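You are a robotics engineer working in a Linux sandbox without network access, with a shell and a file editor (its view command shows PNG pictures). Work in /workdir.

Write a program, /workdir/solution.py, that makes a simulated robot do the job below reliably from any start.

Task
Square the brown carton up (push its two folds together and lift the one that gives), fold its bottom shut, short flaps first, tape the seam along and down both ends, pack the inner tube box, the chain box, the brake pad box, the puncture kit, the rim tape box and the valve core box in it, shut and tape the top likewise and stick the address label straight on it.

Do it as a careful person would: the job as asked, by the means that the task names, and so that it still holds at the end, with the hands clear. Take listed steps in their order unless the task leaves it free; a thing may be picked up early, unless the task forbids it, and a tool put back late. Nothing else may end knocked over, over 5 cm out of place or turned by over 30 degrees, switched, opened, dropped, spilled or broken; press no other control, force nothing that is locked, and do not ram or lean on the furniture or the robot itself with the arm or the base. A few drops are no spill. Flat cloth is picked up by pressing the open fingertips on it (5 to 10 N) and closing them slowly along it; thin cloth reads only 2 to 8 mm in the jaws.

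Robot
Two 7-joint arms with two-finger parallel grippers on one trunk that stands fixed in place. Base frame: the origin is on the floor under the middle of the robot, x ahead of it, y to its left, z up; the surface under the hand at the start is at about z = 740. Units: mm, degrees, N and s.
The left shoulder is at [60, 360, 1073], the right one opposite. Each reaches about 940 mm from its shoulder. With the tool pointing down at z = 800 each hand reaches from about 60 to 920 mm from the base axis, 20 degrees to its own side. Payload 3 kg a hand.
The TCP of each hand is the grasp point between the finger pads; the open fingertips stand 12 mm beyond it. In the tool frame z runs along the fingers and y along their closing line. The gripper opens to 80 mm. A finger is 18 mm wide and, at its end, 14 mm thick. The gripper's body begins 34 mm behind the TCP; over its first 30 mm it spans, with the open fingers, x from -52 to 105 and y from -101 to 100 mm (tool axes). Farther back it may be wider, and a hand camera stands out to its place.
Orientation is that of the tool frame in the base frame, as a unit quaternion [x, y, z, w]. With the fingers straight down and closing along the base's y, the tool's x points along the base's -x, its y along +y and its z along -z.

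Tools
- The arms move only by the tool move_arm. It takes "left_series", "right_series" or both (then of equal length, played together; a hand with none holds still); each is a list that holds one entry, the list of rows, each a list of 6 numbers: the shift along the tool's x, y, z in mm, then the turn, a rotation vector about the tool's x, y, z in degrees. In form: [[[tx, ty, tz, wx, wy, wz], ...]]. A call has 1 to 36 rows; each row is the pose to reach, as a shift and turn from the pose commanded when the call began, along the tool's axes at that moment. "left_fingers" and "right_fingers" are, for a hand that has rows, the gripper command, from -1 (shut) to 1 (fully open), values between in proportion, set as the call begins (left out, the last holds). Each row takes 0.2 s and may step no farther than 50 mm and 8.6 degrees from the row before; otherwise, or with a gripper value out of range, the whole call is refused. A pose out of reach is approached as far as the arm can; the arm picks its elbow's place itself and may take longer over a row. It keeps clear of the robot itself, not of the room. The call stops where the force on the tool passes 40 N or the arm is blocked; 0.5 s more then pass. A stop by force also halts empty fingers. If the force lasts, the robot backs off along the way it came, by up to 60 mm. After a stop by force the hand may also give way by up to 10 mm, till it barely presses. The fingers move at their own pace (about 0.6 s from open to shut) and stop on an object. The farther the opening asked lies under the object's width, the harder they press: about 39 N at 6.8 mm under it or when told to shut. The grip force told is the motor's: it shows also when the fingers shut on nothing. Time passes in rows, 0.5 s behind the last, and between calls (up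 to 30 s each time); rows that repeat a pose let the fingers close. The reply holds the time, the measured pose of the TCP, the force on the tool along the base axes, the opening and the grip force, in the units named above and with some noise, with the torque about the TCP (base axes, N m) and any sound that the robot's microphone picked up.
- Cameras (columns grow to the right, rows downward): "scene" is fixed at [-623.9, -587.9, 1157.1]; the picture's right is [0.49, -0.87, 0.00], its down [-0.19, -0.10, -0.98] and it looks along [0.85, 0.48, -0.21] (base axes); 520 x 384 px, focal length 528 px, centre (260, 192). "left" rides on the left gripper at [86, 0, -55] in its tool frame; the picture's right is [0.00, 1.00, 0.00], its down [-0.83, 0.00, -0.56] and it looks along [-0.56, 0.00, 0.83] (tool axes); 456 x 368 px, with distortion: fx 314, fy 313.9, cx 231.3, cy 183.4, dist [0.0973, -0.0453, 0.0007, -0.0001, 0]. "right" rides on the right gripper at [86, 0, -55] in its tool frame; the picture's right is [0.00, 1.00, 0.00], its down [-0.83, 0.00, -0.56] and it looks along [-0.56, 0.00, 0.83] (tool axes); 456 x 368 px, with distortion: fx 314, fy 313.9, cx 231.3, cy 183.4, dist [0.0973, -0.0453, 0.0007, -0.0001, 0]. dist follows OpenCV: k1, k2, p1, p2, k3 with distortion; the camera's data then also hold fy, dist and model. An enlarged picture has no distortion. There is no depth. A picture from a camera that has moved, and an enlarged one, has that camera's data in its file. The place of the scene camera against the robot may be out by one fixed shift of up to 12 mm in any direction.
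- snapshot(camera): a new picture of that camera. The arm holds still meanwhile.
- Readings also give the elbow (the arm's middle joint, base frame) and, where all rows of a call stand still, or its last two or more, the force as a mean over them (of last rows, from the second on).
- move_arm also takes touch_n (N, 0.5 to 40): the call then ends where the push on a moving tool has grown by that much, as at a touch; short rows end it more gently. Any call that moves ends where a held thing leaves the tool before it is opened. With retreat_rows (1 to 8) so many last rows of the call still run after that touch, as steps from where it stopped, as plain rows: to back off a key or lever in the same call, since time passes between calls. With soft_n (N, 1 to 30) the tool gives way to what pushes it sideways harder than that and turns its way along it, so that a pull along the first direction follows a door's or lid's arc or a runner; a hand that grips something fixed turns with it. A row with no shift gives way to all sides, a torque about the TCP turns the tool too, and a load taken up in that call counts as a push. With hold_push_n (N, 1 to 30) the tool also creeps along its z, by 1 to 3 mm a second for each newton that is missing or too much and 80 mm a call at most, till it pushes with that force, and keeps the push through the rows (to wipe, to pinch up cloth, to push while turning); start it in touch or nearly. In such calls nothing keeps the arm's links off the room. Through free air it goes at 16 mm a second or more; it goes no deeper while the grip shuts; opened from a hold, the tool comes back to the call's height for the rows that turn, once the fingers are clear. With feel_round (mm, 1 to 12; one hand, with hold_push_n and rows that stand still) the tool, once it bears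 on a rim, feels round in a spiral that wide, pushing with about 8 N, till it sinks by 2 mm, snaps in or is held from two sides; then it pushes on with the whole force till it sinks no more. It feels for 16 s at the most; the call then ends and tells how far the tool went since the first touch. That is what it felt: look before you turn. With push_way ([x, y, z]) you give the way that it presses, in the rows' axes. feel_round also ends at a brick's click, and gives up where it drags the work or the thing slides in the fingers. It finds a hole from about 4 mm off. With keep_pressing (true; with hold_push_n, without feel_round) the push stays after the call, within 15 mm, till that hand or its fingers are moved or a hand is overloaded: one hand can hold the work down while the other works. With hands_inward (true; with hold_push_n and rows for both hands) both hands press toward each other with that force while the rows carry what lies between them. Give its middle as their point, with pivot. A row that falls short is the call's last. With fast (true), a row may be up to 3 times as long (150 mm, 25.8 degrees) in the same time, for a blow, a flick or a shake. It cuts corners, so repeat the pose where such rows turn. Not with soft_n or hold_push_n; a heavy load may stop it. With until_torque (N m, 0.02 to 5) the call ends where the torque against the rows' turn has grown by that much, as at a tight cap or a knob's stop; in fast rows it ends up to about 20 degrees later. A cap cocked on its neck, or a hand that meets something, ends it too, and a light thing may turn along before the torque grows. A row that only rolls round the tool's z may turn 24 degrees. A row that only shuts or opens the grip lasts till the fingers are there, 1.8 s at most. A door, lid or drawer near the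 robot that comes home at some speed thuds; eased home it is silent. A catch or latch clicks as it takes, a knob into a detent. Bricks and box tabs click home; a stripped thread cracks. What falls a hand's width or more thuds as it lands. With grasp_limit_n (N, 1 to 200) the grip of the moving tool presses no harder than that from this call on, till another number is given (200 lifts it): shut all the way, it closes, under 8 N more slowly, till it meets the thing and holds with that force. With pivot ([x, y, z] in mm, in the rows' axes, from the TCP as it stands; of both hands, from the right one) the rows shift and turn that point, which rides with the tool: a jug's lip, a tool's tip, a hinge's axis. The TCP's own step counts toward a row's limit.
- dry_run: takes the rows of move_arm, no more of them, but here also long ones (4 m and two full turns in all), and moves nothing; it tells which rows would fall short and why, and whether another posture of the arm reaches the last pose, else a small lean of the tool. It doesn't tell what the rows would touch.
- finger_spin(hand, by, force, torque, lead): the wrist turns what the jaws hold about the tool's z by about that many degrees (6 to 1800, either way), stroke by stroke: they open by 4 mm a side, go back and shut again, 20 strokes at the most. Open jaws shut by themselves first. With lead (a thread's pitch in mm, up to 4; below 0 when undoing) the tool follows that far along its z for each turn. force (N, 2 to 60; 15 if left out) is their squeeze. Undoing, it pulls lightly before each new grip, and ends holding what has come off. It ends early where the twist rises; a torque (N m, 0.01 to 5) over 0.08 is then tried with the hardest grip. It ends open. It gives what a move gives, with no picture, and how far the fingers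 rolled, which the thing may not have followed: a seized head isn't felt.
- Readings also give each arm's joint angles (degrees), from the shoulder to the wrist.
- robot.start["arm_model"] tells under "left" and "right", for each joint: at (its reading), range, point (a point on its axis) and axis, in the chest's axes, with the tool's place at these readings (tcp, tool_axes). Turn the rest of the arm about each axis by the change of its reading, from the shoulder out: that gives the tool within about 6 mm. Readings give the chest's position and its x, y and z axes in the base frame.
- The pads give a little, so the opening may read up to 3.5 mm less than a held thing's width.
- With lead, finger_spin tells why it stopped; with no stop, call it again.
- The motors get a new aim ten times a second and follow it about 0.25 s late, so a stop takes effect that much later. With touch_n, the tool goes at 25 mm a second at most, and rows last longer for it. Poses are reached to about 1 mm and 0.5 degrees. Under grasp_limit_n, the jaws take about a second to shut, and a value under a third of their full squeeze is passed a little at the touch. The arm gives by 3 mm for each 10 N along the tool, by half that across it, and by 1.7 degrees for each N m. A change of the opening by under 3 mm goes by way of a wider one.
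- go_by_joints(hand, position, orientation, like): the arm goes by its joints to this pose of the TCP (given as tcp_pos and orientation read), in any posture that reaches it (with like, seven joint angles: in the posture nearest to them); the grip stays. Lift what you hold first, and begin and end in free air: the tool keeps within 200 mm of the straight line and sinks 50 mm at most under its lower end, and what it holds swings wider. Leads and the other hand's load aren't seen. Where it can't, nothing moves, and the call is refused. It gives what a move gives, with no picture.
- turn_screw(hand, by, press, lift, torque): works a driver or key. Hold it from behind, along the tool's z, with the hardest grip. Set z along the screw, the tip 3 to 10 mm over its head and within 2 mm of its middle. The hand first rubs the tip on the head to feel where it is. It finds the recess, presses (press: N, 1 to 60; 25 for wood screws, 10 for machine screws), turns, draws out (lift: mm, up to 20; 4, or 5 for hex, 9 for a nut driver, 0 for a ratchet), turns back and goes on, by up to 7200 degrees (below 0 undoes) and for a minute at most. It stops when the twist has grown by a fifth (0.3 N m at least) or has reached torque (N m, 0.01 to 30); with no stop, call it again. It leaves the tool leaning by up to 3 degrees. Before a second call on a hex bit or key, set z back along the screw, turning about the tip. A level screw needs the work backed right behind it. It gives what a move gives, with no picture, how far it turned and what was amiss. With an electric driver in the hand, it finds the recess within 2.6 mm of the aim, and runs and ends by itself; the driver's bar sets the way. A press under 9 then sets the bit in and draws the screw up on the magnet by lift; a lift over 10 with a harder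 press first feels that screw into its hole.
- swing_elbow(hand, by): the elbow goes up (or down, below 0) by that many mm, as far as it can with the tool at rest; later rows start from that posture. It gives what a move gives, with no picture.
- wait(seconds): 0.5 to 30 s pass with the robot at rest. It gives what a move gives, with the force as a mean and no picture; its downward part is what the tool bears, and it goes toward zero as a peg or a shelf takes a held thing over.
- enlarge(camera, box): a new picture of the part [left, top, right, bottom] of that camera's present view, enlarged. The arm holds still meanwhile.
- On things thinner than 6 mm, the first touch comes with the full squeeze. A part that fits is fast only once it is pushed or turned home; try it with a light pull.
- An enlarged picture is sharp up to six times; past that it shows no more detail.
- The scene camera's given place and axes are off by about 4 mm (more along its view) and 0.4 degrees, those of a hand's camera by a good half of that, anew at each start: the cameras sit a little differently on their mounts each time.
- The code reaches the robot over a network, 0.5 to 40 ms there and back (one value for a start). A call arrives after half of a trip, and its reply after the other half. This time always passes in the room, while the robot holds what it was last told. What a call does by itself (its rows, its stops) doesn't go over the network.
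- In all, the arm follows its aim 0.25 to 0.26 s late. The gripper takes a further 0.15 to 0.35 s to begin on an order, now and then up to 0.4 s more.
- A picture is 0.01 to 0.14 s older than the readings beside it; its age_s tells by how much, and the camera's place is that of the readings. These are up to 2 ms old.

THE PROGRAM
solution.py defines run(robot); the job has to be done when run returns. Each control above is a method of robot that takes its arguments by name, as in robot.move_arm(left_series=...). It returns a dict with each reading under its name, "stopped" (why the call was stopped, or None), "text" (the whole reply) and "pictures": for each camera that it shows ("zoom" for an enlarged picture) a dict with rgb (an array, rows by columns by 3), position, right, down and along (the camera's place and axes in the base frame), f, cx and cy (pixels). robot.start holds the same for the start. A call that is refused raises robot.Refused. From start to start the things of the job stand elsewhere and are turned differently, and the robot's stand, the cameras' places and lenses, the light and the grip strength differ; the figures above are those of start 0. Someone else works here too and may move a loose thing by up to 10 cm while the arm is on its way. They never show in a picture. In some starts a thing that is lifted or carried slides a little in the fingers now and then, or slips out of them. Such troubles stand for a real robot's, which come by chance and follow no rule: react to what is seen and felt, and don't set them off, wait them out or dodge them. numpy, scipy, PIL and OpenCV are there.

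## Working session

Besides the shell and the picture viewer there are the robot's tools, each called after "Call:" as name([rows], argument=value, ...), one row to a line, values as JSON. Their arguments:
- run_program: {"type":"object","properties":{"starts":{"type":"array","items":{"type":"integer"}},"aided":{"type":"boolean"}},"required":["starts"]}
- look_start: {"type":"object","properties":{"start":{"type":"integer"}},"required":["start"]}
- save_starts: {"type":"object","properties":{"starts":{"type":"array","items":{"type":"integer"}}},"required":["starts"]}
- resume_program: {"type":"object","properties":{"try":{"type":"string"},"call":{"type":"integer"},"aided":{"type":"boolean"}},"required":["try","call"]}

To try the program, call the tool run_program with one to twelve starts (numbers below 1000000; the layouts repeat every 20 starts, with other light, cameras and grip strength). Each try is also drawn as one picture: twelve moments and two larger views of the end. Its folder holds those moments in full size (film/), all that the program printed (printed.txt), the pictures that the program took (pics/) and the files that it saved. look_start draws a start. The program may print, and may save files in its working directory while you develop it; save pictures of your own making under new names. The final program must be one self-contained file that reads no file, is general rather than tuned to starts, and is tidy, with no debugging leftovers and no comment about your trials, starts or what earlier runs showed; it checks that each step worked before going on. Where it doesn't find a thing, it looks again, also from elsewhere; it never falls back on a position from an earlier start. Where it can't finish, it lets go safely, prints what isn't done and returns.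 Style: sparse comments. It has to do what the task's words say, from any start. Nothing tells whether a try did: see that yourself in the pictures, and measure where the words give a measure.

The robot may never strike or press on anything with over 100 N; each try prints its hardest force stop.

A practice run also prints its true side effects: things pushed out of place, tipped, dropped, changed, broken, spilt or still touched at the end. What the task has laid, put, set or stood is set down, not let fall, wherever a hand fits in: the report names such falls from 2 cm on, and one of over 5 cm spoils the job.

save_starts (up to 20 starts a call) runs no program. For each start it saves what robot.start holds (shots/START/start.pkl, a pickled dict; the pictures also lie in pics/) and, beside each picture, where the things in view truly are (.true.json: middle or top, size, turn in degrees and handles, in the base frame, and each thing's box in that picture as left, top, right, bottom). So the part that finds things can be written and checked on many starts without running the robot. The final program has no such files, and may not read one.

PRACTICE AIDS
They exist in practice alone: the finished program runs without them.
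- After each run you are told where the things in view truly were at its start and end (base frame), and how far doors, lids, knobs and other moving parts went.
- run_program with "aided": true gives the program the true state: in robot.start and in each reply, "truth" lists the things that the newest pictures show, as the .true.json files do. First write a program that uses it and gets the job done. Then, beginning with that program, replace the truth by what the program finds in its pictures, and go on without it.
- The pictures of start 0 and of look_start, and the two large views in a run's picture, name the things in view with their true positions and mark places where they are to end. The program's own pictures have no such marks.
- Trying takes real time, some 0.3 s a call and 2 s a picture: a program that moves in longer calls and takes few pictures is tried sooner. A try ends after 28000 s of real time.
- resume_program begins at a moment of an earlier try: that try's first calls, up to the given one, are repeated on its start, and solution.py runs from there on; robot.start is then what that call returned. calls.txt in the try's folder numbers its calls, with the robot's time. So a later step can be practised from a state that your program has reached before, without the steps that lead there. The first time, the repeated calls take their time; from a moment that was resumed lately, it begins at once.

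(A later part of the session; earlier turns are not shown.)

```bash
cd /workdir; cat src/f_job.py | sed -n 520,1020p; cat src/z_run.py
```

```text
        self.sweep(on_long, [(rim, 70), (rim, 50), (rim, 30), (rim, 30, 20)], step=15)
        self.flaps[2:] = 42
        self.see_carton()
        if min(self.flaps[2:]) < 28:
            raise Failed('the long flaps do not stay in')

    def gun_grasp(self, p):
        """The hand on the gun's handle, rolled so far that its body clears the label feeder."""
        options = [(roll / 4, mul(gun_pose(p), (GUN_GRIP[0], rot(X, -roll) @ GUN_GRIP[1]))) for roll in (4, 8, 12, 16)]
        return choose(options, lambda pose: [crowding(hand_points(pose, 55), [feeder_solid(self.label)], 6)])[1]

    def stand_by(self):
        self.bot.travel(left=camera_pose(up(self.carton, 100)[0], Y, 36, 430))

    def see_gun(self):
        def see():
            self.gun = self.close_in('tape gun', 'right', self.gun, find_gun, self.gun_grasp, 110, 50)
        try:
            see()
        except Unseen:
            self.right_gun()
            see()

    def right_gun(self):
        """Gets a gun that has tumbled to lie on its side plate again."""
        p = self.seek('tape gun', lambda views: find_tumbled_gun(views, self.gun, self.edge), self.scan)
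        home = self.gun if self.gun_home is None else self.gun_home
        if p[4]:
            self.make_way(p, home)
            self.stand_by()
            (self.tip_gun if p[4] == 90 else self.turn_gun)(p, home)
            self.see_carton()
        self.gun = home.copy() if p[4] else p
        self.stand_by()

    def make_way(self, p, goal):
        """Sets the carton aside if it would hinder the hand that rights the gun."""
        def hindrance(place):
            return crowding(points, carton_solids(place, self.rim, self.flaps), 20)
        poses = [on_roll(spot(*q[:3]), a) if p[4] == 90 else on_tail(q, a) for q in (p, goal) for a in (0, 36)]
        points = np.vstack([*gun_model(p, [GUN_HEAD]), *(hand_points(pose, 80) for pose in poses)])
        if hindrance(self.carton) > 25:
            self.carry(self.plan(self.carton, range(18, 91, 12), both(on_end, (-20, self.rim - 27, 15)), hindrance))
            self.see_carton()

    def tip_gun(self, p, goal):
        """Takes the upright gun by its roll and tips it over at the goal."""
        bot, place = self.bot, mul(spot(*goal[:3]), (-25 * Y, np.eye(3)))
        self.reach('tape gun', 'right', on_roll(spot(*p[:3]), 0), 80)
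        self.grip('tape gun', 'right', 49, 80)
        bot.travel(right=up(on_roll(place, 0), 30))
        bot.move(right=[up(on_roll(place, a), 2) for a in range(0, 37, 6)], step=8, hold=1)
        bot.move(gaps={'right': 80}, hold=3)
        bot.move(right=mul(bot.aim['right'], (-60 * Z, np.eye(3))), step=5)

    def turn_gun(self, p, goal):
        """Raises the gun by the end of its handle, which turns between the fingers, and lays it on its other side."""
        def arc(q):
            return [*(on_tail(q, a) for a in range(0, 66, 5)), shift(on_tail(q, 90), 90 * Z - 170 * heading(q[2]))]
        bot, rising, sinking = self.bot, arc(p), arc(goal)
        bot.travel(right=up(rising[0], 45), gaps=50, then={'right': rising[::4] + rising[-1:]})
        self.reach('tape gun', 'right', rising[0], 50)
        self.grip('tape gun', 'right', 22.5, 50)
        bot.move(right=rising, step=15)
        bot.travel(right=sinking[-1])
        bot.move(right=sinking[::-1], step=12, hold=1)
        bot.move(gaps={'right': 55}, hold=3)

    def take_gun(self):
        bot, home = self.bot, self.gun if self.gun_home is None else self.gun_home
        self.stand_by()
        self.see_gun()
        room = clearance(hand_points(self.gun_grasp(self.gun), 66), [feeder_solid(self.label)])
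        cramped = self.troubled > 1 or room < 2
        if cramped and not self.gun[3] and not is_near(gun_pose(self.gun), gun_pose(home), 12, 4):
            self.slide('right', *(mul(gun_pose(p), touch(vec(-105, 57, 24), DOWN)) for p in (self.gun, home)), 60)
            self.gun = home.copy()
            self.see_gun()
        if self.gun_home is None:
            self.gun_home = vec(*self.gun[:3], 0, 0)
        grasp, ahead, pitch = self.gun_grasp(self.gun), gun_pose(self.gun)[1][:, 0], self.gun[3]
        self.reach('tape gun', 'right', shift(grasp, -9 * ahead), 50)
        # With a finger set against the tape roll, the handle does not twist so easily.
        bot.move(gaps={'right': 30}, hold=2)
        grasp = shift(grasp, 4 * ahead)
        bot.move(right=grasp, step=5)
        self.grip('tape gun', 'right', 22.5, 50)
        head = mul(spot(*self.gun[:3]), (16 * X, np.eye(3)))
        self.gun = self.gun_home
        self.held['right'] = self.gun_grasp(self.gun_home), 55
        self.handle = handle_edge(bot.look('right'), bot.pose('right'))

        def tipped(a):
            held, straight = mul(inv(mul(head, (0 * Z, rot(Y, pitch)))), grasp), shift(GUN_GRIP, vec(-12, 0, 30))
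            grip = between(held, straight, np.interp(a - pitch, (6, 22), (0, 1)))
            return mul(up((head[0], head[1] @ rot(Y, a)), 2 + a / 10), grip)
        # Held level, the gun would droop between the fingers, so it is first tipped up on its head.
        way = [tipped(pitch + a) for a in (1, 3, *range(6, 43, 4)) if pitch + a < 43 or a < 23]
        hanging = up(tipped(55), 35)
        bot.move(right=way + eased(way[-1], shift(hanging, min(0, bot.arm['right'].leeway(hanging)[1]) * X), 7))

    def swing_gun(self, goal):
        """Takes the held gun to a pose, no higher over the bench than the things in the way demand."""
        def arc(level):
            rises = np.maximum(level - vec(way[0][0][2], goal[0][2]), 0)
            return [up(pose, 3 * k * (1 - k) * rises @ (1 - k, k)) for k, pose in zip(np.arange(1, 25) / 24, way)]

        def troubles(poses):
            yield crowding(np.vstack([apply(pose, GUN_POINTS) for pose in poses[2:-4]]), solids, 30)
            yield crowding(np.vstack([hand_points(pose, 22) for pose in poses[2:-4]]), solids, 25)
        way, solids = eased(self.bot.aim['right'], goal, 24), self.solids('tape gun', carton=True)
        self.bot.move(right=choose([(k * 1.5, arc(TABLE + 100 + 70 * k)) for k in range(10)], troubles)[1])

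    def droop(self):
        """How far the gun has turned between the fingers since it was picked up."""
        edge = handle_edge(self.bot.look('right'), self.bot.pose('right'))
        droop = 0.85 * np.degrees(np.arctan2(self.handle[2] - edge[2], edge[0]))
        if abs(droop) > 13:
            raise Failed('the tape gun has turned in the fingers')
        return droop

    def put_gun_back(self):
        bot = self.bot
        if self.gun_home is None:
            return
        self.stand_by()
        if 'right' not in self.held and self.gun is not self.gun_home:
            self.take_gun()
        if 'right' in self.held:
            place, opening = self.held['right']
            if 'right' in bot.stuck:
                bot.prepare('right', [up(place, 300), place])
            self.swing_gun(up(place, 110))
            bot.move(right=eased(bot.aim['right'], up(place, 50), 6))
            self.put('right', place, opening, touch_n=6)
        self.gun_home = None

    def hold_flaps(self):
        """Presses both long flaps flat with the left hand, closing the fingers so that they don't slide."""
        bot, begin = self.bot, np.clip(min(self.flaps[2:]) - 2, 34, 50)
        r = (35 + 3.5 * cos(begin)) / sin(begin)
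        bot.travel(left=mul(self.carton, on_seam(self.rim, 80)), gaps=80)
        for a in (begin, 54, 65, 77):
            dz = r * cos(a) + 3.5 * sin(a) - 3.5 - 1.5 * (a > begin)
            bot.move(left=mul(self.carton, on_seam(self.rim, dz)), gaps=2 * (75 - r * sin(a) + 3.5 * cos(a)))
        bot.move(left=mul(self.carton, on_seam(self.rim, -6)), gaps=2 * (75 - r), step=3, hold=2)
        if bot.pose('left')[0][2] > mul(self.carton, on_seam(self.rim, 3.5))[0][2]:
            raise Failed('the long flaps do not lie flat')

    def lay_tape(self):
        """Rolls the tape up the far end, along the seam and down the near end, and cuts it there."""
        self.swing_gun(mul(self.carton, gun_ready(self.rim)))
        p = self.find_carton([self.bot.look('left')])
        if p is not None and not is_near(spot(*p[:3]), self.carton, 7, 2):
            self.carton = spot(*p[:3])
            self.swing_gun(mul(self.carton, gun_ready(self.rim)))
        bot, rim, carton = self.bot, self.rim, self.carton
        self.hold_flaps()
        roller = Roller(bot, carton, rim, self.droop())
        roller.go(150, 30, 0, step=25)
        roller.go(142, -43, 0, step=25)
        roller.go(131, -43, 0)
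        # The tape sticks from about 4 N on, and little more than that turns the handle in the fingers.
        roller.follow((0, 0), 0, 6, lambda x, z: roller.feeds or roller.presses(4.4, 1.1))
        roller.follow((0, 0), 8, 4.5, lambda x, z: z > -9)
        if not roller.feeds:
            raise Failed('the tape does not stick')
        wall = min(roller.at[0], 118)
        roller.follow((0, 90), 4, 4.5, lambda x, z: x < wall - 16)
        roller.follow((90, 90), 9, 8, lambda x, z: x < wall - 36)
        aside = vec(-40, 110, rim + 83), lean(heading(45), 20)
        bot.move(left=[up(bot.aim['left'], 60), mul(carton, aside), mul(carton, beside_seam(rim, 40))])
        bot.move(left=[mul(carton, beside_seam(rim, dz)) for dz in (8, 4, 1, -2, -7)], gaps=50, step=12, hold=1)
        for x, tilt in ((40, 0), (0, 10), (-35, 25), (-65, 42), (-90, 56)):
            roller.advance(roller.at[0] - x, 8, tilt, step=8)
        roller.advance(5, 6)
        top = roller.at[1]
        roller.follow((90, 180), 5, 5, lambda x, z: z < top - 6)
        # The gun's head would hook on the rim of the wall, so it passes that with a gap.
        wall = roller.at[0]
        for x, z in ((wall - 10, top - 12), (wall - 10, top - 32), (wall - 1, top - 32)):
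            roller.go(x, z, 56, step=8)
        roller.normal = 180
        roller.follow((180, 180), 0, 6, lambda x, z: roller.presses(4.6, 0.5))
        roller.follow((180, 180), 7, 5.5, lambda x, z: z < top - 64)
        for tilt in range(48, 19, -4):
            roller.advance(0, 5, tilt, turn=2)
            if bot.heard('snap') or np.linalg.norm(roller.push) > 13:
                break
        roller.go(*roller.at - (25, 0), roller.tilt, step=5)
        roller.go(-165, 83, 20, step=15)
        bot.move(left=up(bot.aim['left'], 80))

    def tape(self):
        """Tapes the seam; a strip that turns out incomplete gets another one over it."""
        if min(self.flaps[2:]) < 33:
            self.fold_longs()
        if min(self.flaps[2:]) < SHUT or not self.is_taped():
            if self.troubled:
                self.stand_by()
                self.see_gun()
                self.to_station()
            self.take_gun()
            self.lay_tape()
            self.flaps[:] = 90
            self.put_gun_back()
            if not self.is_taped():
                raise Failed('the tape does not run along the seam and down both ends')
        self.see_carton()
        if min(self.flaps[2:]) < SHUT:
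            raise Failed('the tape does not hold the flaps shut')
        with contextlib.suppress(Failed):
            self.attempt('put the tape gun back', self.put_gun_back, 3)

    def is_taped(self):
        views = self.look_around(self.carton, self.rim, place_of(self.carton)[2] - 78, 400)
        return tape_contrast(views, self.carton, self.rim) > 0.1

    def turn_over(self):
        """Turns the carton upright, and sets it down where the goods can be reached beside its open flaps."""
        rim, stay = RIM_UPRIGHT, (0 * Z, np.eye(3))
        if self.rim == rim:
            return

        def turning(k, press=-15):
            carton, tilt = flipping(stay, stay, k)
            carton = up(carton, {0: END_GRIP - 190, 1: -11 - END_GRIP}.get(k, 0))
            return carried(both(on_end, (press, END_GRIP, tilt)), carton)
        work = joined(both(on_end, (-20, self.rim - 27, 15)), turning(0), turning(0.5))
        self.carry(self.plan(self.carton, range(78, 103, 12), work))
        self.see_carton()
        work = joined(turning(1), both(in_flap, ('long', 0, 20), ('long', 115), ('short', 0, 20), ('short', 120)),
                      both(on_short, (rim, SPLAYED, 0, 20), (rim, 135)),
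                      [[box_release(name, size) for name, (size, _) in GOODS.items()][::2], []])
        grasps = [self.grasps(name, p) for name, p in self.goods.items()]

        def in_the_way(place):
            solids = carton_solids(place, rim, [SPLAYED - 6] * 4)
            return sum(choose(options, lambda option: [crowding(option[1], solids, 25)])[0] for options in grasps) / 2
        goal = self.plan(self.carton, range(66, 103, 12), work, in_the_way)
        held = self.clamp(self.carton, lambda side, press: on_end(side, press, END_GRIP, 54), [])
        press = 113.5 - apply(held[0][0], (-9, 0, 12))[0]
        way = [carried(both(on_end, (press, END_GRIP, tilt)), carton)
               for carton, tilt in (flipping(self.carton, goal, k) for k in np.linspace(0, 1, 25))]
        self.bear(*joined(*way), turn=6)
        self.carton, self.rim, self.flaps, self.bot.above = goal, rim, vec(0, 0, 0, 0), TABLE + 205
        self.set_down(mul(goal, (178 * Z, rot(X, 180))), *(both(on_end, (p, END_GRIP, 116)) for p in (press, -25)))
        self.see_carton()

    def splay(self):
        """Bends the top flaps outward, out of the way of the hand."""
        for kind, end in (('long', 115), ('short', 120)):
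            self.start_at(in_flap, (kind, 0, 20), (kind, end), 26)
            self.sweep(in_flap, [(kind, a) for a in (*range(0, end, 10), end)], step=12, hold=2)
            self.sweep(in_flap, [(kind, a) for a in range(end, 40, -15)], step=25)
        self.flaps[:] = SPLAYED
        self.see_carton()
        if max(self.flaps) > -45:
            raise Failed('the top flaps do not stay open')

    def grasps(self, name, p, pitches=(0,)):
        """The ways to take a box, as (cost, (pose, points that the hand passes)), the carton left aside."""
        size, solids, arm = p[3:], self.solids(name), self.bot.arm['left']
        middle, turns = vec(*p[:2], TABLE + size[2] / 2), (0, 90, 180, 270) if size[0] == size[1] else (90, 270)
        cases = list(itertools.product(turns, (0, -8, 8, -15, 15), pitches))
        poses = [mul((middle, rot(Z, p[2] + turn) @ rot(Y, roll)), box_grasp(name, size, pitch))
                 for turn, roll, pitch in cases]
        strain = arm.strain([up(pose, dz) for pose in poses for dz in (0, 70)]).reshape(-1, 2).max(1)
        points = [np.vstack([hand_points(up(pose, dz), size[1] + 14) for dz in (0, 30, 60, 90)]) for pose in poses]
        return [(abs(roll) / 4 + abs(pitch) + more + crowding(option[1], solids, 8), option)
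                for (_, roll, pitch), more, option in zip(cases, strain, zip(poses, points))]

    def plan_grasp(self, name, p):
        solids, arm = carton_solids(self.carton, self.rim, self.flaps), self.bot.arm['left']
        twist = arm.split(mul(self.carton, box_release(name, p[3:])))[2]

        def troubles(option):
            yield crowding(option[1], solids)
            yield abs(arm.split(option[0])[2] - twist) / 200
        for pitches in ((0,), (0, -8, 8, -16, 16)):
            cost, (grasp, _) = choose(self.grasps(name, p, pitches), troubles)
            if cost < 25:
                break
        return grasp

    def see_box(self, name):
        p, height = self.goods[name], 150 if name in self.fallen else 45
        self.goods[name] = self.close_in(name, 'left', p, functools.partial(self.find_box, name),
                                         functools.partial(self.plan_grasp, name), height, min(80, p[4] + 16))

    def is_packed(self, name):
        """Whether more of the box's colour shows in the carton than did after the box before."""
        self.bot.travel(left=camera_pose(self.carton[0], self.carton[1][:, 1], 8, 400), gaps=80)
        areas, hue = colours_inside(self.bot.look('left'), self.carton), GOODS[name][1]
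        if areas[hue] < self.contents.get(hue, 0) + 250:
            return False
        self.contents = areas
        return True

    def lay_flat(self, name):
        """Pushes over a box that has come to stand on its side or end."""
        p, solids = self.goods[name], self.solids(name, carton=True)
        grasp, box = self.plan_grasp(name, p), spot(*p[:3])

        def push(side):
            # The finger rises with the box; on a level path it would only slide it.
            return [shift(grasp, box[1] @ (0, side * y, z)) for y, z in ((6, 0), (20, 9), (p[4] + 28, 9))]

        def troubles(side):
            lying = apply(box, wire(block((-p[3] / 2, p[3] / 2), (0, side * (p[4] / 2 + p[5])), (10, p[4]))))
            yield crowding(lying, solids) + max(0, self.edge + 20 - lying[:, 0].min())
            yield crowding(hand_points(push(side)[-1], p[4] + 18), solids)
            yield self.bot.arm['left'].strain(push(side)).max()
        inward = np.sign(apply(inv(box), self.carton[0])[1])
        side = choose([(0, inward), (5, -inward)], troubles)[1]
        self.reach(name, 'left', grasp, p[4] + 18)
        self.bot.move(left=push(side), step=5, touch_n=9)
        self.bot.move(left=up(self.bot.aim['left'], 60))
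        self.see_box(name)

    def draw_in(self, name):
        """Slides a box toward the middle of the bench, away from what keeps the fingers off it."""
        p, solids = self.goods[name], self.solids(name, carton=True)
        top, inward = touch(vec(*p[:2], TABLE + p[5]), self.plan_grasp(name, p)[1]), bearing(self.flat[0][:2] - p[:2])
        corners = apply(spot(*p[:3]), wire(block((-p[3] / 2, p[3] / 2), (-p[4] / 2, p[4] / 2), (10,))))

        def troubles(by):
            yield crowding(corners + by, solids, 25) + max(0, self.edge + 20 - (corners + by)[:, 0].min())
            yield crowding(hand_points(shift(top, by), p[4] + 18), solids)
        by = choose([(abs(a) / 10, 45 * heading(inward + a)) for a in range(-100, 101, 25)], troubles)[1]
        self.slide('left', top, shift(top, by), 6)
        p[:2] += by[:2]
        self.see_box(name)

    def pack(self, name):
        if not is_near(self.bot.aim['right'], PARKED['right'], 20, 20):
            self.bot.travel(right=PARKED['right'])
        try:
            self.see_box(name)
        except Unseen:
            # A box that has left the fingers and is nowhere on the bench may lie in the carton.
            if name not in self.stowed and not (name in self.fallen and self.is_packed(name)):
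                raise
        else:
            if self.goods[name][5] > GOODS[name][0][2] + 20:
                self.lay_flat(name)
            elif self.missed is not None and np.linalg.norm(self.goods[name][:2] - self.missed) < 10:
                self.draw_in(name)
            p = self.goods[name]
            grasp, self.missed = self.plan_grasp(name, p), p[:2].copy()
            self.reach(name, 'left', grasp, p[4] + 18, 9 if name in self.fallen else 6)
            self.grip(name, 'left', p[4] - 1, p[4] + 18)
            self.missed = None
            self.held['left'] = grasp, p[4] + 18
            self.put('left', mul(self.carton, box_release(name, p[3:])), p[4] + 8, 45)
            self.stowed.add(name)
            if not self.is_packed(name):
                self.fallen.add(name)
                raise Failed(f'the {name} does not show in the carton')
        del self.goods[name]

    def take_label(self):
        bot = self.bot

        def over_label(distance):
            bot.travel(right=camera_pose(vec(*self.label[:2], LABEL_Z), -X, 25, distance), gaps=80)
            return [bot.look('right')]

        def peel(slant, *cases):
            return [mul(spot(*self.label, LABEL_Z), on_label((x - 57, 0, z), slant)) for x, z in cases]

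        def pinch(slant, further):
            for x, z, gap in ((14, 3, 24), (16, 9, 14), (19, 17, 8), (27, 28, 7), (29, 31, 0)):
                bot.move(right=peel(slant, (x + further, z)), gaps=gap, hold=2)
            if bot.gap('right') < 4:
                return True
            bot.move(gaps={'right': 30}, hold=2)
            bot.move(right=peel(slant, (19, 17), (14, 3)), step=4)
            return False

        def strain(slant):
            way = peel(slant, (45, 90), (-8, 23), (14, 3))
            return bot.arm['right'].follow(bot.arm['right'].descend(way[:1], [LABEL_GRIP_SEED])[0], way)
        try:
            self.label = self.seek('address label', lambda views: find_label(views, self.label),
                                   lambda: over_label(260), lambda: over_label(400))
        except Unseen:
            if self.slant is None:
                raise
            # A label that is neither on the feeder nor on the carton still sticks to a finger.
            bot.go('right', peel(self.slant, (60, 220))[0], LABEL_GRIP_SEED)
            for gap in (30, 14, 7, 0):
                bot.move(gaps={'right': gap}, hold=2)
            return
        slant = self.slant = choose([(0, 45), (12, 36)], strain)[1]
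        bot.go('right', peel(slant, (45, 90))[0], LABEL_GRIP_SEED)
        bot.move(right=peel(slant, (-8, 23), (-4, 3), (14, 3)), gaps=44, step=15)
        if not any(pinch(slant, further) for further in (0, 3, -3, 6)):
            raise Failed('the label does not lie flat between the fingers')
        bot.move(right=peel(slant, (28, 43), (40, 73), (60, 113), (60, 220)), step=10)

    def is_labelled(self):
        with contextlib.suppress(Unseen):
            self.stuck_at = self.seek('address label',
                                      lambda views: find_label(views, place_of(self.carton), TABLE + LID),
                                      *self.around(self.carton, self.rim))
        return self.stuck_at is not None

    def stick_label(self):
        """Lays the label beside the seam, its far end first, and holds it there while the fingers let go."""
        bot, carton = self.bot, self.carton

        def lay(*cases):
            return [mul(carton, on_label((x, -33, LID + z), self.slant, curl)) for x, z, curl in cases]

        def press(dz):
            return mul(carton, rest(lean(Y, 50), -19, 19, vec(37, -22, LID + dz), Z))
        if self.slant is not None and self.is_labelled():
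            return
        self.take_label()
        bot.travel(left=mul(carton, (vec(37, 150, 210), lean(Y, 50))), gaps=10)
        bot.move(right=lay((13, 170, 52), (13, 100, 52)), step=25)
        bot.move(right=lay((13, 87, 52), (-11, 68, 54), (-24, 44, 58), (-28, 31, 58)), step=5, hold=1)
        bot.move(left=[mul(carton, (vec(37, 80, 170), lean(Y, 50))), press(15)])
        bot.move(left=press(-4), step=3, hold=1)
        bot.move(gaps={'right': 26}, hold=2)
        bot.move(right=shift(bot.aim['right'], carton[1] @ (-20, -60, 2)), step=4)
        bot.move(left=press(60), right=up(bot.aim['right'], 150))
        if not self.is_labelled():
            raise Failed('the label is not to be seen on the carton')

    def rub_label(self):
        yaw = place_of(self.carton)[2]
        label = spot(*self.stuck_at[:2], yaw)

        def dab(x, *heights):
            return [mul(label, rest(lean(Y, 0), -19, 19, vec(x, 0, LID + dz), Z)) for dz in heights]
        self.bot.travel(*dab(36, 40), PARKED['right'], gaps=10)
        for x in (36, 0, -36):
            self.bot.move(left=dab(x, 12, 6, 3, 1, -1, -4), step=12, hold=1)
            self.bot.move(left=dab(x, 12), step=8)
        self.see_carton()
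        if abs(wrap(self.stuck_at[2] - yaw, 90)) > 8:
            raise Failed('the label is crooked')

    def recover(self, trouble):
        """Notes where a dropped thing has to be looked for, frees the hands and looks at the carton again."""
        if isinstance(trouble, Dropped):
            hand = 'left' if 'left hand' in str(trouble) else 'right'
            below = self.bot.pose(hand)
            if self.held.pop(hand, None) and hand == 'right':
                self.gun = vec(*mul(below, inv(GUN_GRIP))[0][:2], self.gun[2], 0, 0)
            elif hand == 'left':
                name = next(name for name in GOODS if name in self.goods)
                self.goods[name][:2] = below[0][:2]
                self.fallen.add(name)
        self.let_go()
        if self.carton is not None:
            self.see_carton()
        elif self.tube is not None:
            with contextlib.suppress(Failed):
                self.see_tube()

    def attempt(self, name, step, tries=7):
        trouble = None
        for self.troubled in range(tries):
            try:
                if trouble:
                    self.recover(trouble)
                return step()
            except TROUBLES as new:
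                trouble = new
                print(f'{name}: {trouble}')
        with contextlib.suppress(*TROUBLES):
            self.recover(trouble)
        raise Failed(trouble)

    def closing(self, side):
        return [(f'fold the short {side} flaps', self.fold_shorts),
                ('move it within reach of the tape gun', self.to_station),
                (f'fold the long {side} flaps', self.fold_longs),
                (f'tape the {side}', self.tape)]

    def steps(self):
        return [('find the things', self.survey),
                ('square the carton', self.square),
                ('stand it bottom up', self.stand_up),
                *self.closing('bottom'),
                ('turn it upright', self.turn_over),
                ('open the top flaps', self.splay),
                *((f'pack the {name}', functools.partial(self.pack, name)) for name in GOODS),
                ('look at the carton', self.see_carton),
                *self.closing('top'),
                ('stick the label on', self.stick_label),
                ('press the label down', self.rub_label)]


def run(robot):
    job = Job(robot)
    steps = job.steps()
    for done, (name, step) in enumerate(steps):
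        try:
            job.attempt(name, step)
        except Failed as trouble:
            print(f'Stopped, because {trouble}. Not done:', '; '.join(name for name, _ in steps[done:]))
            return
    print('The carton is packed, taped and labelled.')
```

```bash
cd /workdir; cat src/d_things.py
```

```text
# ---------------------------------------------------------------- the things of the job

GOODS = {  # size (long, wide, high) and hue, in the order of packing
    'puncture kit': ((75, 40, 22), 'green'),
    'rim tape box': ((50, 50, 24), 'yellow'),
    'valve core box': ((50, 34, 24), None),
    'brake pad box': ((78, 36, 30), 'red'),
    'inner tube box': ((115, 50, 42), 'blue'),
    'chain box': ((95, 55, 28), None),
}
LABEL_Z = TABLE + 75
RIM_BOTTOM_UP, RIM_UPRIGHT, LID = 177, 101, 104.5
HINGE = {'long': (Y, 75, 0, 76, 3.5), 'short': (X, 110, -4, 72, 1)}  # outward, offset, drop, length, face


def rigid(*parts, z=TABLE):
    return lambda p: [apply(spot(*p[:3], z), part) for part in parts]


# The flat carton's origin is the middle of its lower long wall; x runs toward the top flaps.
flat_model = rigid(np.vstack([block((-127, 127), (-259,), (4, 12)), block((-127, 127), (-42,), (12,))]),
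                   block((-127, 127), (-108, 108), (0, 3.5)),
                   np.vstack([block((-122, 122), (108,), (3, 7)), block((-122, 122), (-40,), (12,))]))
# The gun's origin is its roller; x runs from the handle toward it, and z from the side plate to the hub.
GUN_HANDLE, GUN_HUB = block((-294, -163), (19.5, 41), (-13, 13)), disc(-105, 57, 37, (24,))
GUN_ROLL, GUN_ROLLER = disc(-105, 57, 52.5, (-26, 24)), disc(0, 0, 13, (-30, 28))
GUN_PLATE = np.array([(x, y, -28) for x, y in ((-190, 15), (-190, 70), (-95, 60), (0, 10), (0, -10))], float)
GUN_HEAD = np.vstack([GUN_ROLL, GUN_ROLLER])
GUN_RESTS = (0, 0), (-6, 90), (0, 180)  # pitch and roll: on its plate, on its belly and on its hub
LABEL = block((-57, 57), (-38, 38), (0,))
leaflet_model = rigid(np.vstack([block((0,), (-210, 210), (0,)), block((80,), (-210, 210), (110,))]))


def gun_pose(p):
    """For p = (x, y, yaw, pitch, roll), with the head on the bench."""
    R = rot(Z, p[2]) @ rot(Y, p[3]) @ rot(X, p[4])
    return vec(*p[:2], TABLE - (GUN_HEAD @ R[2]).min()), R


def gun_model(p, parts=(GUN_HANDLE, GUN_HUB)):
    return [apply(gun_pose(p), part) for part in parts]


def box_model(size):
    return rigid(block((-size[0] / 2, size[0] / 2), (-size[1] / 2, size[1] / 2), (0, size[2])))


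def box_score(hue):
    def score(view):
        other = [v for name, v in view.hues.items() if name != hue] + [view.card * (hue not in ('yellow', 'red'))]
        return view.thing * (1 - cv2.medianBlur(np.max(other, 0), 5))
    return score


def red_score(view):
    return view.hues['red']


def flap_frame(kind, side, rim, a):
    """Hinge point, outward, along the flap and out of its outer face, for a flap folded inward by a."""
    axis, offset, drop = HINGE[kind][:3]
    out = side * axis
    return out * offset + (rim + drop) * Z, out, Z * cos(a) - out * sin(a), out * cos(a) + Z * sin(a)


FLAPS = (('short', 1), ('short', -1), ('long', 1), ('long', -1))


def carton_model(rim):
    """The standing carton for p = (x, y, yaw, shear, the four angles of its upper FLAPS); x runs along the seam."""
    def model(p):
        parts = [block((-113.5, 113.5), (-78.5, 78.5), (1, rim - 1))]
        for (kind, side), a in zip(FLAPS, p[4:]):
            hinge, out, along, face = flap_frame(kind, side, rim, a)
            half = 108 if kind == 'long' else 73
            parts.append(hinge + block((-half, half), (0, HINGE[kind][3]), (0, 3.5)) @ [skew(Z) @ out, along, face])
        shear = np.array([[1, 0, 0], [sin(p[3]), 1, 0], [0, 0, 1]])
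        return [apply(spot(*p[:3]), part @ shear) for part in parts]
    return model


def tube_model(p):
    """The squared carton lying on its long wall, for p = (x, y, yaw, shear)."""
    ends = [(s * 113.5 + z * sin(p[3]), z * cos(p[3])) for s in (1, -1) for z in (0, 157)]
    return [apply(spot(*p[:3]), [(x, y, z) for x in (-125, 125) for y, z in ends])]


def find_box(views, name, free, near=None, tumbled=False):
    """A box on the bench as (x, y, yaw, long, wide, high), among the places that `free` accepts, or None."""
    (a, b, c), hue = GOODS[name]
    best, radius = (0.6, None), 330 if near is None else 240
    for bias, size in ((1, (a, b, c)), (0.93, (a, c, b)), (0.87, (b, c, a)))[:3 if tumbled else 1]:
        model = box_model(size)
        for merit, p in find(views, box_score(hue), model, np.arange(0, 180, 12.), near, radius, 9, 3):
            if hue:
                inside = [(v.hues[hue], v.mask(model(p)) * v.valid > 0) for v in views]
                merit *= 0.72 + 0.28 * ramp(max(h[m].sum() / max(m.sum(), 300) for h, m in inside), 0, 0.3)
            if merit * bias > best[0] and free(p):
                best = merit * bias, vec(*p, *size)
    return best[1]


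def colours_inside(view, carton):
    """By hue, how many pixels of goods show in the open carton."""
    inside = view.mask([apply(carton, block((-110, 110), (-75, 75), (0, 40)))]) * view.valid
    return {hue: ((view.hues[hue] if hue else box_score(None)(view)) * inside).sum() for _, hue in GOODS.values()}


def find_flat(views, near=None):
    """The place of the flat carton; the slit between its upper flaps tells the two ends apart."""
    merit, p = find(views, lambda v: v.card, flat_model, np.arange(0, 180, 6.), near)[0]
    turned = vec(*apply(spot(*p), (0, -150, 0))[:2], p[2] - 180)

    def slit(q):
        lines = [[v.values(v.light, apply(spot(*q), block((-110, -90, -70, 70, 90, 110), (y,), (12,))))
                  for y in range(-47, -32)] for v in views]
        return min([np.ptp([np.mean(s) for s in line]) * -1 for line in lines if min(map(len, line)) > 2] + [0])
    p, share = fit([(v, v.card, flat_model) for v in views], min(p, turned, key=slit), (9, 9, 5), (6, 4, 3))
    return p if min(merit, share) > 0.45 else None


def find_sheared(views, model, near):
    """The place and shear at which the model of a carton with yielding corners matches best."""
    merit, yaws = 0, near[2] + np.arange(-24, 25, 6.)
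    for shear in (0, 12, -12, 24, -24):
        more, q = find(views, lambda v: v.card, lambda q: model((*q, shear)), yaws, near, 130)[0]
        if more > merit + 0.1 or not shear:
            merit, p = more, vec(*q, shear)
        if merit > 0.7:
            break
    return p


def find_tube(views, near):
    """The place and shear of the squared carton lying on its side, or None."""
    p, share = fit([(v, v.card, tube_model) for v in views], find_sheared(views, tube_model, near), (15, 15, 10, 15))
    return p if share > 0.5 else None


def find_carton(views, rim, near, flaps):
    """The standing carton's p for carton_model, or None; a flap that does not show keeps its given angle."""
    model = carton_model(rim)
    p = vec(*find_sheared(views, lambda q: model((*q, *flaps)), near), *flaps)
    sights = [(v, v.card, model) for v in views]
    gains = [(v, (v.card - 0.5) * v.valid) for v in views]

    def cover(q):
        return sum(gain[v.mask(model(q)) > 0].sum() for v, gain in gains)

    def refine(q):
        for _ in range(2):
            for k, expected in enumerate(flaps, 4):
                trials = [np.r_[q[:k], a, q[k + 1:]] for a in (expected, *range(-90, 91, 9))]
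                q = max(trials, key=lambda trial: cover(trial) - 3 * abs(trial[k] - expected))
            q, share = fit(sights, q, (15, 15, 10, 4, 10, 10, 10, 10), (10, 7, 5, 4, 3, 3))
        return q, share
    guesses = [p] if np.linalg.norm(p[:2] - near[:2]) < 8 else [p, vec(*near, 0, *flaps)]
    p, share = max(map(refine, guesses), key=lambda pair: cover(pair[0]))
    return p if share > 0.5 else None


def find_gun(views, near=None):
    """The gun's p for gun_pose, or None; it is taken to lie flat unless leaning matches clearly better."""
    def match(tilt):
        merit, p = find(views, red_score, lambda q: gun_model((*q, tilt, -tilt)), np.arange(-180, 180, 6.),
                        near, 400 if near is None else 260)[0]
        return merit, vec(*p, tilt, -tilt)
    merit, p = match(0)
    if merit < 0.8 and near is not None:
        sights = [(v, red_score(v), gun_model) for v in views]
        fits = [fit(sights, match(tilt)[1], (20, 20, 10, 10, 10), (24, 16, 10, 7, 5, 4, 3, 3)) for tilt in (8, 16, 24)]
        q, share = max(fits, key=lambda pair: pair[1])
        if share > max(merit + 0.1, 0.6) and np.hypot(*q[3:]) > 5 and q[3] > 0:
            return q
    return p if merit > 0.5 else None


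def find_tumbled_gun(views, near, edge):
    """The gun's p for gun_pose in whichever way it has come to rest on the bench, or None."""
    def handle(p):
        return gun_model((*p, roll), [np.minimum(GUN_HANDLE, (-203, 99, 99)) if roll == 180 else GUN_HANDLE])

    def whole(p):
        return gun_model((*p, roll), [GUN_HANDLE, GUN_ROLL, GUN_ROLLER, GUN_PLATE])
    sights = [sight for v in views for sight in ((v, red_score(v), handle), (v, v.thing, whole))]
    best = 0.4, None
    for (pitch, roll), yaws in itertools.product(GUN_RESTS, np.arange(-180, 180, 6.).reshape(3, -1)):
        merit, p = find(views, red_score, lambda q: handle((*q, pitch)), yaws, near, 450)[0]
        if merit > 0.3 and apply(spot(*p), -90 * X)[0] > edge:
            p, share = fit(sights, (*p, pitch), (15, 15, 10, 10))
            if share > best[0] and fit(sights[::2], p, (3, 3, 2, 2), (3,))[1] > 0.6:
                best = share, vec(*p, roll)
    return best[1]


def handle_edge(view, tool):
    """A point, in the tool's frame, on the upper edge of the held gun's handle; its width tells its distance."""
    points, middle = [], int(view.K[0, 2])
    for row in range(170, 231, 5):
        red = view.hues['red'][row] > 0.5
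        a, b = middle - np.argmin(red[middle::-1]), middle + np.argmin(red[middle:])
        ray = view.axes @ np.linalg.solve(view.K, ((a + b) / 2, row, 1))
        points.append(view.eye + ray * view.K[0, 0] * 22 / max(b - a - 1, 1))
    return apply(inv(tool), np.median(points, 0))


def find_label(views, near=None, z=LABEL_Z):
    radius = 330 if near is None else 100
    merit, p = find(views, lambda v: v.white, rigid(LABEL, z=z), np.arange(-90, 90, 8.), near, radius, count=2)[0]
    return vec(*p[:2], wrap(p[2], 180)) if merit > 0.6 else None


def find_leaflet(views, near):
    """The place of the foot of the slanting leaflet behind the work, or None."""
    hits = [search(v, (v.thing + v.grey) / 2, leaflet_model, near, np.arange(-25, 26, 5.), 200, 25)[0] for v in views]
    fits = [fit([(v, v.thing, leaflet_model) for v in views], (x, y, yaw + turn), (40, 60, 10), (24, 18, 12, 8, 5))
            for contrast, x, y, yaw in sorted(hits)[-3:] for turn in (-7, 0, 7) if contrast > 0.15]
    p, share = max(fits, key=lambda pair: pair[1], default=(None, 0))
    return p if share > 0.3 else None


def find_edge(views):
    """How far ahead the bench begins."""
    xs, begins = np.arange(100., 600, 2), []
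    for view in views:
        mat = (1 - view.thing) * view.valid
        for y in view.eye[1] + np.arange(-150, 151, 30):
            line = sample(mat, view.project(block(xs, (y,), (TABLE,)))[None])[0] > 0.7
            runs = np.flatnonzero(np.convolve(line, np.ones(8), 'valid') == 8)
            begins += list(xs[runs[:1]])
    return np.percentile(begins, 20)


def tape_contrast(views, carton, rim):
    """How much more orange than the card the middle is, at the worst place on the seam and the two ends."""
    def contrast(view, xs, zs):
        parts = [view.values(view.red - view.blue, apply(carton, block(xs, ys, zs)))
                 for ys in ((7, 10), (-7, -10), (-50, -42, 42, 50))]
        plus, minus, card = (np.median(part) if len(part) else np.inf for part in parts)
        return min(plus, minus) - card if max(plus, minus) < np.inf else 0
    tops = [max(contrast(view, (x - 4, x, x + 4), (rim + 3.5,)) for view in views) for x in range(-90, 91, 30)]
    ends = [contrast(view, (side * 113.5,), rim - vec(25, 28, 31)) for view, side in zip(views, (1, -1))]
    return min(tops + ends)
```

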